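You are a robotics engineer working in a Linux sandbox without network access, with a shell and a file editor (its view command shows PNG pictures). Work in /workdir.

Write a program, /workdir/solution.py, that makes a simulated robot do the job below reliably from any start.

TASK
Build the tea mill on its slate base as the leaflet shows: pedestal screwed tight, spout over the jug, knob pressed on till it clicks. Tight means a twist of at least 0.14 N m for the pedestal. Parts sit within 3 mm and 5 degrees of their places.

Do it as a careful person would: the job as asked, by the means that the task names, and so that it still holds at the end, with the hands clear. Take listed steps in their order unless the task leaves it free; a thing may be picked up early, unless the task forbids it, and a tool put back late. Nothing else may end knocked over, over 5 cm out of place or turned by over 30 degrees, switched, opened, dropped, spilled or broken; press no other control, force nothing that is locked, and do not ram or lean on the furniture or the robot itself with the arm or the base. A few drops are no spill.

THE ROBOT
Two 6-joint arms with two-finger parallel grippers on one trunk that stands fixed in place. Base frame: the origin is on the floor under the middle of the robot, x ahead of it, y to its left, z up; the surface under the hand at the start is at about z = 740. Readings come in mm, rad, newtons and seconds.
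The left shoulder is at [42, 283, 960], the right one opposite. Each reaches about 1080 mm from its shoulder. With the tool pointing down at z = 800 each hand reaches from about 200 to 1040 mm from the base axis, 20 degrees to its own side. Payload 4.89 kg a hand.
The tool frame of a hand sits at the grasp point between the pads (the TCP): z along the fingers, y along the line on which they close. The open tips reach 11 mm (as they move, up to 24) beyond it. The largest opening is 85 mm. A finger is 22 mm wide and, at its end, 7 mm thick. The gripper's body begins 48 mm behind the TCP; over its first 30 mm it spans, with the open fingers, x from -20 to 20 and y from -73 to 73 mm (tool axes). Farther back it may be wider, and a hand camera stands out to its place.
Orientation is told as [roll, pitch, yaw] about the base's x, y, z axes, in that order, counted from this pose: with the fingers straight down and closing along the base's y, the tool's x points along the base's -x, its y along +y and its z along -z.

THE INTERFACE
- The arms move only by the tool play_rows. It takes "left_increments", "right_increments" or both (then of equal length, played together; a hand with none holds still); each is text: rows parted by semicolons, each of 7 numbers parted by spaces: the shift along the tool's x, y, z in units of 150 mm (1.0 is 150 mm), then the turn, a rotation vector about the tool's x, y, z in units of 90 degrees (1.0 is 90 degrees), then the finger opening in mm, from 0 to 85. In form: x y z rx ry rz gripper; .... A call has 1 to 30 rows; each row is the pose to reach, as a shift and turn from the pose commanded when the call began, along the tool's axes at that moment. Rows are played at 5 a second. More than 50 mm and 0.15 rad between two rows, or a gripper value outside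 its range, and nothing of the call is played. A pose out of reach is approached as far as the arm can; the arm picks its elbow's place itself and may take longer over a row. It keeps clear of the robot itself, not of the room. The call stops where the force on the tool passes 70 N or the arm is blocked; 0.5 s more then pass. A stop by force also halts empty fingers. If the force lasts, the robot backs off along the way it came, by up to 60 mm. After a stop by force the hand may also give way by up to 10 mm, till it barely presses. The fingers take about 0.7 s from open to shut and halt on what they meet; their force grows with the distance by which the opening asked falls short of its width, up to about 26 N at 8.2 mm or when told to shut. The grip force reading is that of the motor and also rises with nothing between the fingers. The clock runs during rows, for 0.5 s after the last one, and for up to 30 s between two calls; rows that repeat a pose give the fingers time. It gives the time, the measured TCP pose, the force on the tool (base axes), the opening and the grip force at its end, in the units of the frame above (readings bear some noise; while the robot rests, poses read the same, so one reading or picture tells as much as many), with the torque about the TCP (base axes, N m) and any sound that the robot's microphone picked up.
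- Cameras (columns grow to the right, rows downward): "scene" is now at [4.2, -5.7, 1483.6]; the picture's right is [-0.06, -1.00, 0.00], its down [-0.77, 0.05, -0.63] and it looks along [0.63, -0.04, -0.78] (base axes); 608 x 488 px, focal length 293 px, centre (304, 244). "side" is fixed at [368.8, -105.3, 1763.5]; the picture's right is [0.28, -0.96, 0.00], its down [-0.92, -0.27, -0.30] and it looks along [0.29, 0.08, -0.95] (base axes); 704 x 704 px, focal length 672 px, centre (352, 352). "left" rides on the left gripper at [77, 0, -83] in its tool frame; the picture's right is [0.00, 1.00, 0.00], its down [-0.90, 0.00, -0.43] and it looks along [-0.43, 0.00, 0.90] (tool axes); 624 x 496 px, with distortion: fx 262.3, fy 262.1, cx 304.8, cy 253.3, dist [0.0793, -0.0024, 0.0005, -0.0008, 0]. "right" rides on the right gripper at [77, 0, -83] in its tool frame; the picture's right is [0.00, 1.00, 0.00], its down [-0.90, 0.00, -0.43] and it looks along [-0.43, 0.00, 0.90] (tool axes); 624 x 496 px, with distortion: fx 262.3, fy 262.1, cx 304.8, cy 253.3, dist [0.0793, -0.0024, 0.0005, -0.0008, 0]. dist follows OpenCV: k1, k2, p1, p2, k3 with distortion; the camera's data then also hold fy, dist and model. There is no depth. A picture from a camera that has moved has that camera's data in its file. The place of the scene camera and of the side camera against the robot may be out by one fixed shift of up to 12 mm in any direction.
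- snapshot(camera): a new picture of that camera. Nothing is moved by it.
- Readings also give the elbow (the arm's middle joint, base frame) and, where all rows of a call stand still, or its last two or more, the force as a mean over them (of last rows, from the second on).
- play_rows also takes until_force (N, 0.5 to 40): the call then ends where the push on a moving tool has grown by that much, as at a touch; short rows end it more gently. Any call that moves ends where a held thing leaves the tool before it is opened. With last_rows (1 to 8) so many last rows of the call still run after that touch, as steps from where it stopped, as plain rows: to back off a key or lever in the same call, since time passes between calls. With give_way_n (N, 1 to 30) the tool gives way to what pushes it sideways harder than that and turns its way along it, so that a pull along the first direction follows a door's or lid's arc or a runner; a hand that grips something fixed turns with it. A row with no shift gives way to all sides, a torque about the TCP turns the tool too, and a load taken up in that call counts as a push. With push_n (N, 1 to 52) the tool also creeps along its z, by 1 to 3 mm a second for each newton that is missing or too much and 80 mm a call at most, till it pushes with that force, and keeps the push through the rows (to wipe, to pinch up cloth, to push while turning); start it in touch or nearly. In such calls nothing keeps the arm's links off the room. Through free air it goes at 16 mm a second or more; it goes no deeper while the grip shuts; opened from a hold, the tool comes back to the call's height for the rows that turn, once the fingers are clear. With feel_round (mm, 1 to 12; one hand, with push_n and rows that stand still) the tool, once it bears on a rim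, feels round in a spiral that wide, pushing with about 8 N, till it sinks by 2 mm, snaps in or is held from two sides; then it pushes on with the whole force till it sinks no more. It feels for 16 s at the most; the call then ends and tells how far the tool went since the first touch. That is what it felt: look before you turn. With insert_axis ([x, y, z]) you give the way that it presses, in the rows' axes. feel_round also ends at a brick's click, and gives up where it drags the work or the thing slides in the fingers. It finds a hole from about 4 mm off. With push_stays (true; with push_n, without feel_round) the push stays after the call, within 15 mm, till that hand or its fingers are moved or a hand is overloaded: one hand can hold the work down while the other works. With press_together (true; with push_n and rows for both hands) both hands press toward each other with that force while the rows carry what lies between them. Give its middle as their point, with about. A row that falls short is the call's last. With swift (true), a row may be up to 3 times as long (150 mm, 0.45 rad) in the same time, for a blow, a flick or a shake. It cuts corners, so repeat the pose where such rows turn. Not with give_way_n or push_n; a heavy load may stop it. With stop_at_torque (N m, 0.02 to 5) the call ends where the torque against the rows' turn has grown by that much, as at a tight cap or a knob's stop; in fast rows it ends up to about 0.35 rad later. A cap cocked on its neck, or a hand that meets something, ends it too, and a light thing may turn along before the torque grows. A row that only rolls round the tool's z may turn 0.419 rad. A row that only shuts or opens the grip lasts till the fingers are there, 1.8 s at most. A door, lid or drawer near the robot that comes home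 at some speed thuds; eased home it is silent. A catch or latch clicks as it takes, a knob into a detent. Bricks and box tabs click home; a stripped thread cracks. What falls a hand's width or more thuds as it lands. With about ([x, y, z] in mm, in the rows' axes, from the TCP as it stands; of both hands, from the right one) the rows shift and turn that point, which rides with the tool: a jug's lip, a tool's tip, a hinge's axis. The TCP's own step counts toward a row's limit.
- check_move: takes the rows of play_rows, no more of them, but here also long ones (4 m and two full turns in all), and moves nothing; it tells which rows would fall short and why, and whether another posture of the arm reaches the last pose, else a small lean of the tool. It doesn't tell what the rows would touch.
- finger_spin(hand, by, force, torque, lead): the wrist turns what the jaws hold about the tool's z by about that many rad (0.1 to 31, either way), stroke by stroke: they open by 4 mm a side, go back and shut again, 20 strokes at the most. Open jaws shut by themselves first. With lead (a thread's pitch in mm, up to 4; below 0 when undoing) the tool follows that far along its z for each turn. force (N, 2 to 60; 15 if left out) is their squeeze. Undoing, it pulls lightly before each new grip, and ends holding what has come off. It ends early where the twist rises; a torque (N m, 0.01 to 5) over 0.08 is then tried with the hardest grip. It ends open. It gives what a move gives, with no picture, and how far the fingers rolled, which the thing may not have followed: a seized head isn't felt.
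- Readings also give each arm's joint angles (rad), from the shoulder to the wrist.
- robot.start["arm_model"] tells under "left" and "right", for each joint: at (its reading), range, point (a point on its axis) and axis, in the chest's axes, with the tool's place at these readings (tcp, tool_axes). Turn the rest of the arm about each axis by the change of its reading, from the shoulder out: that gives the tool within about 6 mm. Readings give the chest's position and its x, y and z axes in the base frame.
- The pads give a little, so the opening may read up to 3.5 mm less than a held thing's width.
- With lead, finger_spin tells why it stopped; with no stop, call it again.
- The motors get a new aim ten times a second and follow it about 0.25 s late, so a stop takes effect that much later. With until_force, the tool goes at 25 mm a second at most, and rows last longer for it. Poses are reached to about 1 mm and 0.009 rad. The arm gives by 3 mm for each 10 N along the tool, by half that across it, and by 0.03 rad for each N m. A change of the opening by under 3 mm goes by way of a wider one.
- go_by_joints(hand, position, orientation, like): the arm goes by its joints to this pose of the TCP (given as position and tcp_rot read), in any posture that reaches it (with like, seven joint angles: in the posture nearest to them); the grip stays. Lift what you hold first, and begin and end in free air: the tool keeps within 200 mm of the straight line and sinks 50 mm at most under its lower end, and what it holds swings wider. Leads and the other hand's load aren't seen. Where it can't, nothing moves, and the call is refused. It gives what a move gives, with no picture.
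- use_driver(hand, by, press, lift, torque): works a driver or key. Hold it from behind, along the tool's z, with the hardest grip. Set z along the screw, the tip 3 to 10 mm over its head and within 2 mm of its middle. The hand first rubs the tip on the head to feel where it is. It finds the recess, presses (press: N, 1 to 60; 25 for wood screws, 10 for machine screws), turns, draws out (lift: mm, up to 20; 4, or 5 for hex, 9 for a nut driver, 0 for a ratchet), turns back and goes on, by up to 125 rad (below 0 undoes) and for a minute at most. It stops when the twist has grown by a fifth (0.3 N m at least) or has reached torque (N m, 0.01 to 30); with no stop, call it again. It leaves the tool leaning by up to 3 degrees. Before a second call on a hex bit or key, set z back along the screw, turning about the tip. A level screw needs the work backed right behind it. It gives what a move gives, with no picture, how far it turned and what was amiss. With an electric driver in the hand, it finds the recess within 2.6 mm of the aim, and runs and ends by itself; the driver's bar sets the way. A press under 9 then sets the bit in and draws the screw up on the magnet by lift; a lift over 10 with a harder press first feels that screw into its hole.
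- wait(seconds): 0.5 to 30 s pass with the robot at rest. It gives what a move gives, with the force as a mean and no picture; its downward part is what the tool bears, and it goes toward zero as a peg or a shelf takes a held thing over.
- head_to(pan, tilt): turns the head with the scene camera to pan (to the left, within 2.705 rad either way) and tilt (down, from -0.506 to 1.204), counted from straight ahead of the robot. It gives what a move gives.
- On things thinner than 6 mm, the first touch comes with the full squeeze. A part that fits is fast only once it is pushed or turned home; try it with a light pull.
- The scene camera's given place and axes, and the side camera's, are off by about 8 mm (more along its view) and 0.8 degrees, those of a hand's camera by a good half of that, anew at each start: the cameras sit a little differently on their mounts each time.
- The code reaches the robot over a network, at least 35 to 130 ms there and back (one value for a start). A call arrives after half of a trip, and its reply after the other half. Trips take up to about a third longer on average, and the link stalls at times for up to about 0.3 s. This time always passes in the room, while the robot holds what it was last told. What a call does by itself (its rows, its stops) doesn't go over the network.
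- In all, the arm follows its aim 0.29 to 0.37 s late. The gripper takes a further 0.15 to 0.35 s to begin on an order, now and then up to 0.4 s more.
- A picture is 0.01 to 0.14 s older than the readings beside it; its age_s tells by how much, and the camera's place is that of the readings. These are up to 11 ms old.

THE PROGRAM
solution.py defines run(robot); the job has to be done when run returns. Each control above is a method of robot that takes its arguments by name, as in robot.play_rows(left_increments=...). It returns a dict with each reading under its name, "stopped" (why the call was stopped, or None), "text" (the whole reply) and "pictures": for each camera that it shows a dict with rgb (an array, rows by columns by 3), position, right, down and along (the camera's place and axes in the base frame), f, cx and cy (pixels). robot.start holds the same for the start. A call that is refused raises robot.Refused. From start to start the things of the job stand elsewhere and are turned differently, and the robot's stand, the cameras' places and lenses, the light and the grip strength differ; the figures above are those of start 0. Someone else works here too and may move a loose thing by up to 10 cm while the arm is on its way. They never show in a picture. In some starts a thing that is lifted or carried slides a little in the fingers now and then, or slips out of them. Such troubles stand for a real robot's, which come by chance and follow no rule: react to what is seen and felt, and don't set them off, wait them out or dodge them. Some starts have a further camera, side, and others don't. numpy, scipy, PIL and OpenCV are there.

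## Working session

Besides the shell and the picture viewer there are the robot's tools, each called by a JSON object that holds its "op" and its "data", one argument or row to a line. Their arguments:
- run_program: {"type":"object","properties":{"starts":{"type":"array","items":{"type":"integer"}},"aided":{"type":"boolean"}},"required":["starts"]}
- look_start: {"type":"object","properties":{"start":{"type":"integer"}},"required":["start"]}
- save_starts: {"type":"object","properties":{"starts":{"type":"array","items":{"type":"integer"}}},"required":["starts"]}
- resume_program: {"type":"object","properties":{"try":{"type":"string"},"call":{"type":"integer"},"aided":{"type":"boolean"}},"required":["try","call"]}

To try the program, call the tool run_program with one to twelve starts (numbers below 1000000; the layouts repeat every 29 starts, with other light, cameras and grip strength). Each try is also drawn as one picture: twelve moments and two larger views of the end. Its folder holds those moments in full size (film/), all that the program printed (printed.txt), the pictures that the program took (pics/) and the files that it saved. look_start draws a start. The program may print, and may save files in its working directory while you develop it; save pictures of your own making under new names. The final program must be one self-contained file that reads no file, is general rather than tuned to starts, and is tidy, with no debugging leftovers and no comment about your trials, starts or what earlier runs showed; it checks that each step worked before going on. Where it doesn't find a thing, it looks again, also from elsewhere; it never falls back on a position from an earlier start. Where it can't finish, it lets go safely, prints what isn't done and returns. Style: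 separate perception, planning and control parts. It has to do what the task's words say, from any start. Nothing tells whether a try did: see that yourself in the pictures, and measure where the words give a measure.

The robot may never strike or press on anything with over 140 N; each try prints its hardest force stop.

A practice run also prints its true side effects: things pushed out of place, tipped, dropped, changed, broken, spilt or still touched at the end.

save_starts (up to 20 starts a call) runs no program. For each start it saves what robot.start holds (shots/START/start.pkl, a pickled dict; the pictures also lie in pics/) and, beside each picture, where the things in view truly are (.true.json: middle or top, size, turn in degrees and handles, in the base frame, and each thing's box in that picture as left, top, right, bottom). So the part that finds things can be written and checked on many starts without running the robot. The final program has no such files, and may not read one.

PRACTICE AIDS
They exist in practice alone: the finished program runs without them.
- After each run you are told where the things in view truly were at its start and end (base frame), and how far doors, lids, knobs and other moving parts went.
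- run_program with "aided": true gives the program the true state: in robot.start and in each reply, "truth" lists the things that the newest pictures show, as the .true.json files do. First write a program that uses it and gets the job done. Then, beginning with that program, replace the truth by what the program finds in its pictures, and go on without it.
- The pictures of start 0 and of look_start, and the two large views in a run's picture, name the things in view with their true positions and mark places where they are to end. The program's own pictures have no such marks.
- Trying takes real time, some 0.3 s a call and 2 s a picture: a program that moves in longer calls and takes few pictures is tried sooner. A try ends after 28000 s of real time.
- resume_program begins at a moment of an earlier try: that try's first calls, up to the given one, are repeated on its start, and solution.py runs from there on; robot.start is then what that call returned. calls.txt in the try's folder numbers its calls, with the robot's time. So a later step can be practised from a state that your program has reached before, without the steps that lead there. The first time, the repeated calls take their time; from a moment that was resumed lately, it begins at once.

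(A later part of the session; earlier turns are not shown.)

```bash
cd /workdir; ls; wc -l src/* solution.py; cat build.sh; ls runs 2>/dev/null | tail
```

```text
build.sh
dev
pics
runs
shots
solution.py
src
start0
tmp
   130 src/a_head.py
   308 src/b_shapes.py
   290 src/c_fit.py
   253 src/d_search.py
   274 src/e_scene.py
   391 src/f_plan.py
   138 src/g_control.py
   401 src/h_job.py
  2270 solution.py
  4455 total
#!/bin/bash
# ./build.sh [dev]
cd /workdir
cat src/[a-z]_*.py > solution.py
[ "$1" = dev ] && cat dev/tail.py >> solution.py
python3 -c "import runpy; runpy.run_path('solution.py')" && wc -l solution.py
015_start65
015_start67
016_start100
016_start101
016_start102
016_start103
016_start104
016_start96
016_start97
016_start98
```

```bash
cd /workdir; cat src/a_head.py src/b_shapes.py src/c_fit.py
```

```text
"""Build the tea mill on its slate base, as its leaflet shows.

Order of the leaflet: pedestal (screwed on the stud), jug and cups, spout dish,
seal ring and valve core, pot, strainer, lid, knob (pressed on).

The file has these parts, each using only the ones before it:
geometry, catalogue of shapes, perception, planning, control, and the job.
Lengths are in mm, angles in rad, forces in N.
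"""
from collections import Counter
from dataclasses import dataclass, field, replace
from functools import cached_property, lru_cache
from itertools import chain, cycle

import cv2
import numpy as np
from scipy import ndimage
from scipy.spatial import cKDTree
from scipy.spatial.transform import Rotation


# =============================================================================
# Geometry
# =============================================================================

UP = np.array([0.0, 0.0, 1.0])
TOOL_DOWN = np.diag([-1.0, 1.0, -1.0])


def norm(vectors):
    return np.linalg.norm(vectors, axis=-1)


def unit(vectors):
    vectors = np.asarray(vectors, float)
    return vectors / np.maximum(norm(vectors), 1e-9)[..., None]


def wrap(angle):
    return (angle + np.pi) % (2 * np.pi) - np.pi


def heading(angle):
    """Level unit vector(s) at the given angle(s) from the x axis."""
    return np.stack([np.cos(angle), np.sin(angle), np.zeros_like(angle, float)], -1)


def turn(vector):
    """Rotation matrix of a rotation vector."""
    return cv2.Rodrigues(np.asarray(vector, float))[0]


def turn_vector(matrix):
    return Rotation.from_matrix(matrix).as_rotvec()


def swing(source, target):
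    """The shortest rotation that takes one unit vector to another."""
    axis = np.cross(source, target)
    angle = np.arctan2(norm(axis), np.dot(source, target))
    if norm(axis) < 1e-9:
        axis = np.cross(source, [0.6, 0.8, 0.0])
    return turn(unit(axis) * angle)


def tool_axes(yaw, pitch=0.0, roll=0.0):
    """Axes of a tool whose orientation is told as the robot tells it."""
    return Rotation.from_euler("xyz", [roll, pitch, yaw]).as_matrix() @ TOOL_DOWN


@dataclass(frozen=True, eq=False)
class Pose:
    """A frame: its origin and its axes (columns) in the frame that holds it."""
    origin: np.ndarray = field(default_factory=lambda: np.zeros(3))
    axes: np.ndarray = field(default_factory=lambda: np.eye(3))

    def __matmul__(self, inner):
        return Pose(self.outward(inner.origin), self.axes @ inner.axes)

    def inverse(self):
        return Pose(-self.origin @ self.axes, self.axes.T)

    def outward(self, points):
        return np.asarray(points, float) @ self.axes.T + self.origin

    def inward(self, points):
        return (np.asarray(points, float) - self.origin) @ self.axes

    def shifted(self, shift):
        return Pose(self.origin + shift, self.axes)

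    def twisted(self, twist):
        """Moved by a shift and a rotation vector, both in its own axes."""
        return self @ Pose(np.asarray(twist[:3], float), turn(twist[3:]))

    def twist_to(self, other):
        step = self.inverse() @ other
        return np.r_[step.origin, turn_vector(step.axes)]

    @property
    def axis(self):
        return self.axes[:, 2]

    @property
    def tilt(self):
        return float(np.arccos(np.clip(self.axes[2, 2], -1, 1)))

    @property
    def yaw(self):
        return float(np.arctan2(self.axes[1, 0], self.axes[0, 0]))


def level_pose(x=0.0, y=0.0, z=0.0, yaw=0.0):
    return Pose(np.array([x, y, z], float), turn(UP * yaw))


def circle(count):
    """So many angles, evenly spread over a full turn."""
    return wrap(np.arange(count) * 2 * np.pi / count)


def crosses_boxes(points, eye, boxes):
    """Which lines from the points to the eye pass through one of the (low, high) boxes."""
    start = points[..., None, :]
    sight = eye - start + 1e-9
    low, high = (boxes[:, 0] - start) / sight, (boxes[:, 1] - start) / sight
    enter, leave = np.minimum(low, high).max(-1), np.maximum(low, high).min(-1)
    return ((leave > enter) & (leave > 0) & (enter < 1)).any(-1)


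# =============================================================================
# Catalogue: the shapes of the things, each in its own frame (z up, foot at 0)
# =============================================================================

COLOURS = ("table", "slate", "wood", "cork", "blue", "clay", "brown", "glaze", "grey")


class Lathe:
    """A body of revolution.

    The profile is a list of (radius, height) that runs outward along the
    underside, up the outside and back inward over the top. `lining` names the
    faces of another colour. Its outward corners show as edges, and so do the
    inward ones named in `creases`; or, if given, only those named in `drawn`.
    """
    CELL = 0.25
    MARGIN = 2.0

    def __init__(self, colour, profile, lining=None, creases=(), drawn=None):
        self.profile = np.array(profile, float)
        self.radius, self.height = self.profile.max(0)
        self._colours = [(lining or {}).get(face, colour) for face in range(len(profile))]
        self._steps = np.roll(self.profile, -1, 0) - self.profile
        self._normals = unit(self._steps[:, ::-1] * [1, -1])
        slant = np.arctan2(self._steps[:, 1], self._steps[:, 0])
        bend = wrap(slant - np.roll(slant, 1))
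        corners = drawn or (*np.flatnonzero((self.profile[:, 0] > 0) & (bend > 0)), *creases)
        counts = [int(np.clip(2.0 * self.profile[corner, 0], 16, 56)) for corner in corners]
        self._corner = np.repeat(corners, counts)
        self._ray = heading(np.concatenate([circle(count) for count in counts]))
        self._sharp, self._outward = np.abs(bend[self._corner]) > 0.7, bend[self._corner] > 0
        face, along = self._stations(3.0)
        outer = (self._normals[face, 0] > 0.1) & (self._steps[face, 1] > 2.5) & (drawn is None)
        self._side, self._side_at = face[outer], along[outer]
        self._solid = self._section()

    def _stations(self, spacing):
        """Points spread along the profile, and the faces that they lie on."""
        counts = np.ceil(norm(self._steps) / spacing).astype(int)
        face = np.repeat(np.arange(len(counts)), counts)
        share = np.concatenate([(np.arange(count) + 0.5) / count for count in counts])
        return face, self.profile[face] + share[:, None] * self._steps[face]

    def _section(self):
        """Bitmap of the half section, slightly thinned so that rays may graze it."""
        size = ((self.profile.max(0) + 2 * self.MARGIN) / self.CELL).astype(int)
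        outline = np.where(self.profile[:, :1] > 0, self.profile, self.profile - [self.MARGIN, 0])
        section = np.zeros(size[::-1], np.uint8)
        cv2.fillPoly(section, [np.round((outline + self.MARGIN) / self.CELL).astype(np.int32)], 1)
        return cv2.erode(section, np.ones((4, 4), np.uint8), anchor=(2, 2)) > 0

    def _look_up(self, section, points):
        rows, columns = section.shape
        column = ((np.hypot(points[..., 0], points[..., 1]) + self.MARGIN) / self.CELL).astype(int)
        row = ((points[..., 2] + self.MARGIN) / self.CELL).astype(int)
        return section[row.clip(0, rows - 1), column.clip(0, columns - 1)]

    def encloses(self, points):
        """Which points lie in the body or in its hollow."""
        return self._look_up(np.maximum.accumulate(self._solid[:, ::-1], 1)[:, ::-1], points)

    def hides(self, points, eye):
        """Which points the body hides from the eye."""
        middle = UP * self.height / 2
        reach = np.hypot(self.radius, self.height / 2)
        sight = unit(eye - points)
        along = ((middle - points) * sight).sum(1)
        half = np.sqrt(np.maximum(reach ** 2 - norm(middle - points) ** 2 + along ** 2, 0))
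        near, far = np.maximum(along - half, 0.8), along + half
        crossing = np.flatnonzero(far > near)
        hidden = np.zeros(len(points), bool)
        if len(crossing):
            depth = np.linspace(near[crossing], far[crossing], int(reach) + 8, axis=1)
            path = points[crossing, None] + sight[crossing, None] * depth[..., None]
            hidden[crossing] = self._look_up(self._solid, path).any(1)
        return hidden

    def edges(self, eye):
        """Points and directions of the outlines and creases that face the eye."""
        radius, height = self.profile[self._corner].T
        outward, upward = self._ray @ eye - radius, eye[2] - height
        facing = [self._normals[face, 0] * outward + self._normals[face, 1] * upward > 0
                  for face in (self._corner - 1, self._corner)]
        shown = np.where(facing[0] == facing[1], facing[0] & self._sharp, self._outward)
        points = [(self._ray * radius[:, None] + UP * height[:, None])[shown]]
        tangents = [(self._ray[:, [1, 0, 2]] * [-1, 1, 0])[shown]]
        (radius, height), (normal_r, normal_z) = self._side_at.T, self._normals[self._side].T
        cosine = ((normal_r * radius - normal_z * (eye[2] - height))
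                  / (normal_r * (np.hypot(eye[0], eye[1]) + 1e-6)))
        grazed = np.abs(cosine) < 1
        for sign in (1, -1):
            ray = heading(np.arctan2(eye[1], eye[0]) + sign * np.arccos(cosine.clip(-1, 1)))
            points.append((ray * radius[:, None] + UP * height[:, None])[grazed])
            tangents.append((UP * normal_r[:, None] - ray * normal_z[:, None])[grazed])
        return np.concatenate(points), np.concatenate(tangents)

    @cached_property
    def surface(self):
        """Points all over the body, with their normals and colours."""
        spacing = np.clip(self.radius / 6, 2.0, 4.0)
        face, along = self._stations(spacing)
        counts = np.ceil(2 * np.pi * along[:, 0] / spacing).astype(int)
        ray = heading(np.concatenate([circle(count) for count in counts if count]))
        face, along = np.repeat(face, counts), np.repeat(along, counts, 0)
        return (ray * along[:, :1] + UP * along[:, 1:],
                ray * self._normals[face, :1] + UP * self._normals[face, 1:],
                np.array([COLOURS.index(colour) for colour in self._colours])[face])


class Block:
    """A box between two corners. One that is not `opaque` has seats sunk into it."""

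    def __init__(self, colour, low, high, spacing, opaque=True):
        self.low, self.high = np.array(low, float), np.array(high, float)
        self.opaque = opaque
        ticks = [np.linspace(a, b, 2 * int(np.ceil((b - a) / spacing)) + 1)[1::2] for a, b in zip(low, high)]
        ends = [((a, -1), (b, 1)) for a, b in zip(low, high)]
        eye, edges, faces = np.eye(3), [], []
        for i, j, k in ((0, 1, 2), (1, 2, 0), (2, 0, 1)):
            for level, sign in ends[j]:
                edges += [(eye[i] * tick + eye[j] * level + eye[k] * other, eye[i], eye[j] * sign, eye[k] * way)
                          for tick in ticks[i] for other, way in ends[k]]
                faces += [(eye[i] * tick + eye[j] * level + eye[k] * other, eye[j] * sign)
                          for tick in ticks[i] for other in ticks[k]]
        self._points, self._tangents, *self._sides = np.array(edges).transpose(1, 0, 2)
        self.surface = (*np.array(faces).transpose(1, 0, 2), np.full(len(faces), COLOURS.index(colour)))

    def hides(self, points, eye):
        if not self.opaque:
            return np.zeros(len(points), bool)
        return crosses_boxes(points, eye, np.array([[self.low + 0.4, self.high - 0.4]]))

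    def edges(self, eye):
        sight = unit(eye - self._points)
        shown = np.maximum(*((sight * side).sum(1) for side in self._sides)) > 0.05
        return self._points[shown], self._tangents[shown]


@dataclass(frozen=True, eq=False)
class Shape:
    """How a thing looks: its pieces, each with its pose; the first is its body."""
    name: str
    pieces: tuple

    @property
    def body(self):
        return self.pieces[0][0]

    @property
    def round(self):
        return len(self.pieces) == 1 and isinstance(self.body, Lathe)

    @cached_property
    def surface(self):
        parts = [(pose.outward(piece.surface[0]), piece.surface[1] @ pose.axes.T, piece.surface[2])
                 for piece, pose in self.pieces]
        return tuple(map(np.concatenate, zip(*parts)))

    def hides(self, points, eye):
        return np.any([piece.hides(pose.inward(points), pose.inward(eye)) for piece, pose in self.pieces], 0)

    def edges(self, eye):
        """Points and directions of the edges that an eye at this place sees."""
        found = [(piece.edges(pose.inward(eye)), pose) for piece, pose in self.pieces]
        points = np.concatenate([pose.outward(edges[0]) for edges, pose in found])
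        tangents = np.concatenate([edges[1] @ pose.axes.T for edges, pose in found])
        seen = ~self.hides(points, eye)
        return points[seen], tangents[seen]


def shape_of(name, *pieces):
    return Shape(name, tuple(piece if isinstance(piece, tuple) else (piece, Pose()) for piece in pieces))


def recess(centre, radius):
    """A cork-floored seat sunk into the slate."""
    profile = [(0, SEAT_FLOOR - 2), (radius + 6, SEAT_FLOOR - 2), (radius + 6, SLATE_TOP), (radius, SLATE_TOP),
               (radius - 1.4, SEAT_FLOOR), (0, SEAT_FLOOR)]
    return Lathe("slate", profile, lining={4: "cork"}, drawn=(3, 4)), level_pose(*centre)


SLATE_TOP, SEAT_FLOOR, BOARD_TOP = 20.0, 16.0, 8.0
STUD_AT, JUG_AT, CUPS_AT = (-75.0, 12.0), (3.0, 12.0), ((88.0, 37.0), (88.0, -37.0))
BOSS_OFFSET = 50.0

SLATE = shape_of(
    "slate base", Block("slate", (-130, -75, 0), (130, 75, SLATE_TOP), 6, opaque=False),
    (Lathe("grey", [(0, 18), (4, 18), (4, 30.5), (3, 32), (0, 32)]), level_pose(*STUD_AT)),
    recess(JUG_AT, 22.3), *(recess(centre, 15.6) for centre in CUPS_AT))
BOARD = shape_of("board", Block("wood", (-95, -120, 0), (95, 120, BOARD_TOP), 6, opaque=False))
BOSS = shape_of("boss", Lathe("wood", [(5.5, 0), (11, 0), (11, 13), (5.5, 13)]))
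LEAFLET = shape_of(
    "leaflet", (Block("grey", (0, -210, 0), (1.5, 210, 297), 12), Pose(axes=turn([0, 0.47, 0]))),
    Block("grey", (10, -205, 0), (193, 205, 1), 60))

PEDESTAL = shape_of("pedestal", Lathe("clay", [
    (0, 12), (4.2, 12), (4.2, 0), (23.8, 0), (24, 5), (17.7, 10), (17.6, 46), (21.7, 53), (21.9, 55.8),
    (7.7, 56), (7.8, 62.5), (0, 64)]))
JUG = shape_of("jug", Lathe("glaze", [
    (0, 0), (20, 0), (20, 5), (26.4, 11.7), (28, 55.9), (24.8, 55.9), (24, 13), (14, 7), (0, 7)]))
CUP = shape_of("cup", Lathe("glaze", [
    (0, 0), (13.2, 0), (13.2, 5), (20.3, 11), (23.8, 21.8), (25, 35.9), (21.9, 35.9), (21, 22), (17, 12),
    (10, 8), (0, 8)]))
DISH = shape_of("spout dish", Lathe("clay", [
    (0, 0), (24, 0), (40.9, 9.2), (41.8, 22.2), (38.5, 22.2), (38, 13), (9.8, 13), (8.7, 30.9), (5.1, 30.9),
    (5, 18), (0, 18)], creases=(5, 6)),
    Block("clay", (42, 5.5, 11), (62.6, 8.4, 21.6), 2), Block("clay", (42, -8.4, 11), (62.6, -5.5, 21.6), 2))
RING = shape_of("seal ring", Lathe("blue", [(10.8, 0.2), (19.4, 0.3), (19.9, 8), (10.5, 8)]))
CORE = shape_of("valve core", Lathe("grey", [(0, 0), (3.2, 0), (3.5, 11), (7.6, 11), (7.8, 24.7), (0, 26)]))
< truncated lines 340-427 >
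...16))
    pot = Part("pot", POT, dish, (0, 0, 21), 25, 58, 35, (32, 58))
    strainer = Part("strainer", STRAINER, pot, (0, 0, 36), 22, 58, 23, (24, 58))
    lid = Part("lid", LID, strainer, (0, 0, 25), 6, 58, 7, (10, 58))
    knob = Part("knob", KNOB, lid, (0, 0, 14), 8, 20, 4, (12, 20), "snap")
    return (pedestal, jug, *cups, dish, ring, core, pot, strainer, lid, knob)


PARTS = leaflet_steps()
SPOUT_DISH = next(part for part in PARTS if part.shape is DISH)


# =============================================================================
# Perception: pictures, and fitting shapes to their edges
# =============================================================================

CAMERA_IN_TOOL = np.array([76.8, 0.0, -83.4])

# Colours as log(red / green), log(blue / green) and log brightness, each less
# that of the table top: (colour, weight, middle, spread).
TINTS = (
    ("table", 1.0, (0.00, 0.00, -0.10), (0.022, 0.020, 0.35)),
    ("slate", 1.0, (0.10, 0.10, -0.25), (0.020, 0.020, 0.30)),
    ("wood", 1.0, (0.34, -0.26, 0.22), (0.026, 0.032, 0.28)),
    ("cork", 0.5, (0.38, -0.34, 0.22), (0.020, 0.020, 0.25)),
    ("blue", 1.0, (-0.33, 0.51, 0.00), (0.130, 0.090, 0.45)),
    ("clay", 0.2, (0.53, -0.06, 0.14), (0.055, 0.035, 0.25)),
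    ("clay", 0.5, (0.65, -0.22, -0.46), (0.085, 0.070, 0.30)),
    ("clay", 0.3, (0.62, -0.11, 0.05), (0.040, 0.035, 0.25)),
    ("brown", 0.2, (0.53, -0.30, -0.93), (0.045, 0.075, 0.33)),
    ("brown", 0.6, (0.43, -0.14, -0.64), (0.065, 0.050, 0.47)),
    ("glaze", 0.2, (0.29, -0.12, -0.10), (0.070, 0.040, 0.30)),
    ("glaze", 0.8, (0.21, -0.08, 0.10), (0.038, 0.030, 0.32)),
    ("grey", 0.5, (0.13, 0.05, -0.19), (0.028, 0.032, 0.45)),
    ("grey", 0.5, (0.16, 0.02, 0.54), (0.032, 0.032, 0.35)),
)
MISTAKEN_FOR = {"clay": ("brown",), "brown": ("clay",), "glaze": ("grey",), "grey": ("glaze", "slate"),
                "wood": ("cork",), "cork": ("wood",), "slate": ("grey",)}
KINSHIP = np.array([[1.0 if seen == colour else 0.4 * (seen in MISTAKEN_FOR.get(colour, ()))
                     for seen in COLOURS] for colour in COLOURS], np.float32)


def fingertip(gap):
    """How far the fingertips reach beyond the TCP at this opening."""
    return float(np.interp(gap, [0, 20, 40, 58, 70, 85], [24.0, 23.9, 22.4, 19.4, 16.2, 10.8]))


def gripper_boxes(gap):
    """The gripper as boxes (low corner, high corner) in the tool frame."""
    tip, inner = fingertip(gap), gap / 2
    finger = np.array([[(-11, inner, tip - 38), (11, inner + 7.5, tip)],
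                       [(-9, inner, tip - 40), (9, inner + 14, tip - 8)],
                       [(-19, inner + 2, tip - 58), (19, inner + 26, tip - 36)],
                       [(-20, min(inner, 14), -80), (20, 52 + gap / 4, tip - 54)]])
    mirrored = finger * [1, -1, 1]
    palm = [[(-34, -38, -142), (34, 38, -50)]]
    return np.concatenate([finger, np.sort(mirrored, 1), palm])


def sample(image, pixels):
    """Image values at pixel places of the form (rows, columns, 2)."""
    pixels = pixels.astype(np.float32)
    return cv2.remap(image, pixels[..., 0], pixels[..., 1], cv2.INTER_LINEAR, borderMode=cv2.BORDER_REPLICATE)


def tints_of(rgb):
    red, green, blue = np.log(cv2.GaussianBlur(rgb.astype(np.float32), (0, 0), 0.8) + 8).transpose(2, 0, 1)
    return np.stack([red - green, blue - green, (red + green + blue) / 3], -1)


class Camera:
    """What is learnt about a hand camera: the error of its mount, and how it renders the table."""

    def __init__(self):
        self.error = np.zeros(6)
        self.table_tint = np.zeros(3, np.float32)

    def balance(self, pictures):
        """Take the commonest tint of views over the whole table as the table's."""
        tints = np.concatenate([tints_of(picture.rgb)[:picture.size[1] // 2:3, ::3].reshape(-1, 3)
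                                for picture in pictures])
        counts, reds, blues = np.histogram2d(*tints[:, :2].T, 100, [(-0.5, 0.0), (-0.25, 0.25)])
        red, blue = np.unravel_index(ndimage.gaussian_filter(counts, 2).argmax(), counts.shape)
        table = tints[norm(tints[:, :2] - [reds[red], blues[blue]]) < 0.03]
        self.table_tint = np.median(table, 0)


class Picture:
    """One picture of a hand camera, with the tool's pose and what it held."""

    def __init__(self, shot, camera, tool, gap, held=None):
        self.rgb = np.asarray(shot["rgb"])
        self.camera, self.tool, self.held = camera, tool, held
        self.focal = np.array([shot["f"], shot.get("fy", shot["f"])], float)
        self.centre = np.array([shot["cx"], shot["cy"]], float)
        self.distortion = np.array(shot.get("dist", np.zeros(5)), float)
        self.size = np.array(self.rgb.shape[1::-1])
        told = np.stack([shot["right"], shot["down"], shot["along"]], 1)
        self.nominal = Pose(tool.outward(CAMERA_IN_TOOL), Rotation.from_matrix(told).as_matrix())
        self.boxes = gripper_boxes(gap)

    @property
    def pose(self):
        return self.nominal.twisted(self.camera.error)

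    @cached_property
    def tone(self):
        return cv2.GaussianBlur(np.log(self.rgb.astype(np.float32) + 30), (0, 0), 0.6)

    @cached_property
    def colours(self):
        """For each pixel, how likely each of COLOURS is."""
        tints = tints_of(self.rgb) - self.camera.table_tint
        odds = np.zeros((*tints.shape[:2], len(COLOURS)), np.float32)
        for colour, weight, middle, spread in TINTS:
            distance = np.square((tints - np.float32(middle)) / np.float32(spread)) @ np.ones(3, np.float32)
            odds[..., COLOURS.index(colour)] += weight / np.prod(spread) * (1 + distance / 8) ** -5.5
        return (odds / odds.sum(-1, keepdims=True)).astype(np.float16)

    def project(self, points):
        """Pixel places of points; those behind or far beside the view land outside."""
        local = self.pose.inward(points).astype(points.dtype)
        depth = np.maximum(local[..., 2], 1e-3)
        x, y = (local[..., 0] / depth).clip(-2.5, 2.5), (local[..., 1] / depth).clip(-2.5, 2.5)
        k1, k2, p1, p2, k3 = self.distortion.tolist()
        r2 = x * x + y * y
        radial = 1 + r2 * (k1 + r2 * (k2 + r2 * k3))
        bent = np.stack([x * radial + 2 * p1 * x * y + p2 * (r2 + 2 * x * x),
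                         y * radial + p1 * (r2 + 2 * y * y) + 2 * p2 * x * y], -1)
        return bent * self.focal + self.centre

    def frames(self, pixels, margin=4):
        return ((pixels > margin) & (pixels < self.size - 1 - margin)).all(-1)

    def shows(self, points, obstacles=()):
        """Which points are in the picture and hidden neither by the hand nor by an obstacle."""
        eye = self.pose.origin
        shown = self.frames(self.project(points))
        shown[shown] = ~crosses_boxes(self.tool.inward(points[shown]), self.tool.inward(eye), self.boxes)
        for thing in (*obstacles, *([self.held] if self.held else [])):
            shown[shown] = ~thing.hides(points[shown], eye)
        return shown

    def free_pixels(self, obstacles):
        """Mask of the pixels that show neither the hand nor one of the obstacles."""
        mask = np.ones(self.rgb.shape[:2], np.float32)
        corners = np.array(np.meshgrid(*[np.linspace(0, 1, 4)] * 3)).reshape(3, -1).T
        clouds = [self.tool.outward(low + corners * (high - low)) for low, high in self.boxes]
        clouds += [thing.points for thing in (*obstacles, *([self.held] if self.held else []))]
        for cloud in clouds:
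            cloud = cloud[self.pose.inward(cloud)[:, 2] > 5]
            if len(cloud):
                cv2.fillConvexPoly(mask, cv2.convexHull(self.project(cloud).astype(np.int32)), 0)
        return cv2.erode(mask, np.ones((5, 5), np.uint8), borderType=cv2.BORDER_CONSTANT, borderValue=0)


def visible_edges(thing, picture, obstacles=()):
    """A thing's edge points in view: places, pixels, pixel normals, pixels per mm of shift."""
    points, tangents = thing.shape.edges(thing.pose.inward(picture.pose.origin))
    points, tangents = thing.pose.outward(points), tangents @ thing.pose.axes.T
    shown = picture.shows(points, obstacles)
    points, tangents = points[shown], tangents[shown]
    nudged = picture.project(points[:, None] + np.r_[np.zeros((1, 3)), 0.1 * np.eye(3)])
    pixels, slopes = nudged[:, 0], (nudged[:, 1:] - nudged[:, :1]) / 0.1
    normals = unit(np.einsum("ni,nij->nj", tangents, slopes))[:, ::-1] * [1, -1]
    return points, pixels, normals, np.einsum("nij,nj->ni", slopes, normals)


def find_edges(picture, pixels, normals, blur):
    """Offset along each normal of the likeliest edge within about `blur` pixels, and its clarity."""
    step = 0.5
    reach = np.ceil((2.2 * blur + 1) / step)
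    offsets = np.arange(-reach - 1, reach + 2) * step
    beside = normals[:, ::-1] * [1, -1]
    line = pixels[:, None] + normals[:, None] * offsets[:, None]
    tones = sum(sample(picture.tone, line + shift * beside[:, None]) for shift in (-1, 0, 1)) / 3
    change = (tones[:, 2:] - tones[:, :-2]) / (2 * step)
    grey = change.mean(-1, keepdims=True)
    strength = np.sqrt(grey[..., 0] ** 2 + 2.0 * ((change - grey) ** 2).sum(-1))
    left, middle, right = strength[:, :-2], strength[:, 1:-1], strength[:, 2:]
    peak = (middle > left) & (middle >= right)
    place = offsets[2:-2] + 0.5 * step * (left - right) / np.where(peak, left - 2 * middle + right, -1)
    clarity = np.where(peak, middle ** 2 / (middle ** 2 + 0.04 ** 2), 0)
    best = (clarity * np.exp(-0.5 * (place / blur) ** 2)).argmax(1)
    rows = np.arange(len(pixels))
    return place[rows, best], clarity[rows, best]


@dataclass
class EdgeMatches:
    """Edge points of a model against the edges found near them in one picture."""
    points: np.ndarray
    slopes: np.ndarray
    offsets: np.ndarray
    clarity: np.ndarray

    def weights(self, blur):
        return self.clarity / (1 + (self.offsets / (0.7 * blur)) ** 2) / EDGE_NOISE ** 2

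    def rates(self, frame):
        """Change of the points' pixel offsets for a twist of this frame that carries them."""
        return np.c_[self.slopes @ frame.axes, np.cross(self.points - frame.origin, self.slopes) @ frame.axes]

    @property
    def hits(self):
        return np.minimum(2 * self.clarity, 1) * np.exp(-0.5 * (self.offsets / 0.8) ** 2)


def match_edges(thing, picture, blur, obstacles=()):
    """Match a thing's edges; at close range in coarser units than pixels, as no shape is that exact."""
    points, pixels, normals, slopes = visible_edges(thing, picture, obstacles)
    if not len(points):
        return EdgeMatches(points, slopes, np.zeros(0), np.zeros(0))
    scale = max(1.0, 0.6 * np.median(norm(slopes)))
    offsets, clarity = find_edges(picture, pixels, normals, blur * scale)
    return EdgeMatches(points, slopes / scale, offsets / scale, clarity)


def colour_likeness(thing, pictures, obstacles=()):
    """The share of a thing's visible surface that has its colours in the pictures."""
    _, normals, colours = thing.shape.surface
    pick = slice(None, None, 1 + len(colours) // 700)
    points, normals, colours = thing.points[pick], normals[pick] @ thing.pose.axes.T, colours[pick]
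    agreed, total = 0.0, 1.0
    for picture in pictures:
        area = (unit(picture.pose.origin - points) * normals).sum(1)
        seen = area > 0.15
        seen[seen] = picture.shows(points[seen], (thing, *obstacles))
        column, row = np.round(picture.project(points[seen])).astype(int).T
        agreed += area[seen] @ (picture.colours[row, column] * KINSHIP[colours[seen]]).sum(1)
        total += area[seen].sum()
    return float(agreed / total)


def judged(thing, pictures, obstacles=()):
    """The thing with its support and likeness in these pictures."""
    hits = np.concatenate([match_edges(thing, picture, 1, obstacles).hits for picture in pictures])
    return replace(thing, edges=len(hits), support=float(hits.sum() / (len(hits) + 5)),
                   likeness=colour_likeness(thing, pictures, obstacles))


EDGE_NOISE = 1.5
FREE = (20, 20, 20, 0.5, 0.5, 0.5)
LEVEL = (20, 20, 20, 1e-4, 1e-4, 0.5)
SLIDING = (20, 20, 1e-2, 1e-4, 1e-4, 0.5)
SEATED = (2, 2, 1e-2, 1e-4, 1e-4, 0.2)
GRIPPED = (1, 1, 0.15, 0.008, 0.008, 0.2)
ROUGH, WIDE, NARROW = (8, 8, 6, 4, 4, 3, 2, 2, 1.4, 1, 1), (4, 4, 3, 3, 2, 2, 1.4, 1, 1), (2, 2, 1.4, 1, 1)


def fit(thing, pictures, spread=FREE, blurs=WIDE, obstacles=()):
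    """Move a thing till its edges lie on the pictures' edges.

    `spread` tells how far it may stray from its given pose, along and about
    its own axes; `blurs` how far off the edges are sought, round by round.
    """
    prior = thing.pose
    stiffness = np.diag(1 / np.array(spread, float) ** 2)
    if thing.shape.round:
        stiffness[5, 5] = 1e8
    for blur in blurs:
        normal, pull = stiffness.copy(), stiffness @ thing.pose.twist_to(prior)
        for picture in pictures:
            match = match_edges(thing, picture, blur, obstacles)
            rates = match.rates(thing.pose)
            weighted = rates.T * match.weights(blur)
            normal += weighted @ rates
            pull += weighted @ match.offsets
        thing = thing.at(thing.pose.twisted(np.linalg.solve(normal, pull)))
    return judged(thing, pictures, obstacles)


def calibrate(cameras, sightings, table):
    """Fit the cameras' mounts, the table's height and things that lie flat on it, all together.

    Each sighting is a thing and the pictures that show it. Gives the height and the things.
    """
    things, start = [thing for thing, _ in sightings], table
    first_camera = 1 + 3 * len(things)
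    spread = np.r_[3, np.tile((30, 30, 0.5), len(things)), np.tile((5, 5, 10, 0.012, 0.012, 0.012), len(cameras))]
    stiffness = np.diag(1 / spread ** 2)
    for blur in ROUGH + (1,):
        normal = stiffness.copy()
        pull = -stiffness @ np.concatenate([[table - start], np.zeros(3 * len(things)), *(c.error for c in cameras)])
        for index, (thing, (_, pictures)) in enumerate(zip(things, sightings)):
            for picture in pictures:
                match = match_edges(thing, picture, blur)
                rates = np.c_[match.rates(thing.pose)[:, [2, 0, 1, 5]], -match.rates(picture.pose)]
                columns = np.r_[0, 1 + 3 * index + np.arange(3),
                                first_camera + 6 * cameras.index(picture.camera) + np.arange(6)]
                weighted = rates.T * match.weights(blur)
                normal[np.ix_(columns, columns)] += weighted @ rates
                pull[columns] += weighted @ match.offsets
        steps = np.linalg.solve(normal, pull)
        table += steps[0]
        things = [thing.at(thing.pose @ level_pose(x, y, steps[0], yaw))
                  for thing, (x, y, yaw) in zip(things, steps[1:first_camera].reshape(-1, 3))]
        for camera, step in zip(cameras, steps[first_camera:].reshape(-1, 6)):
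            camera.error = camera.error + step
    return table, things
```

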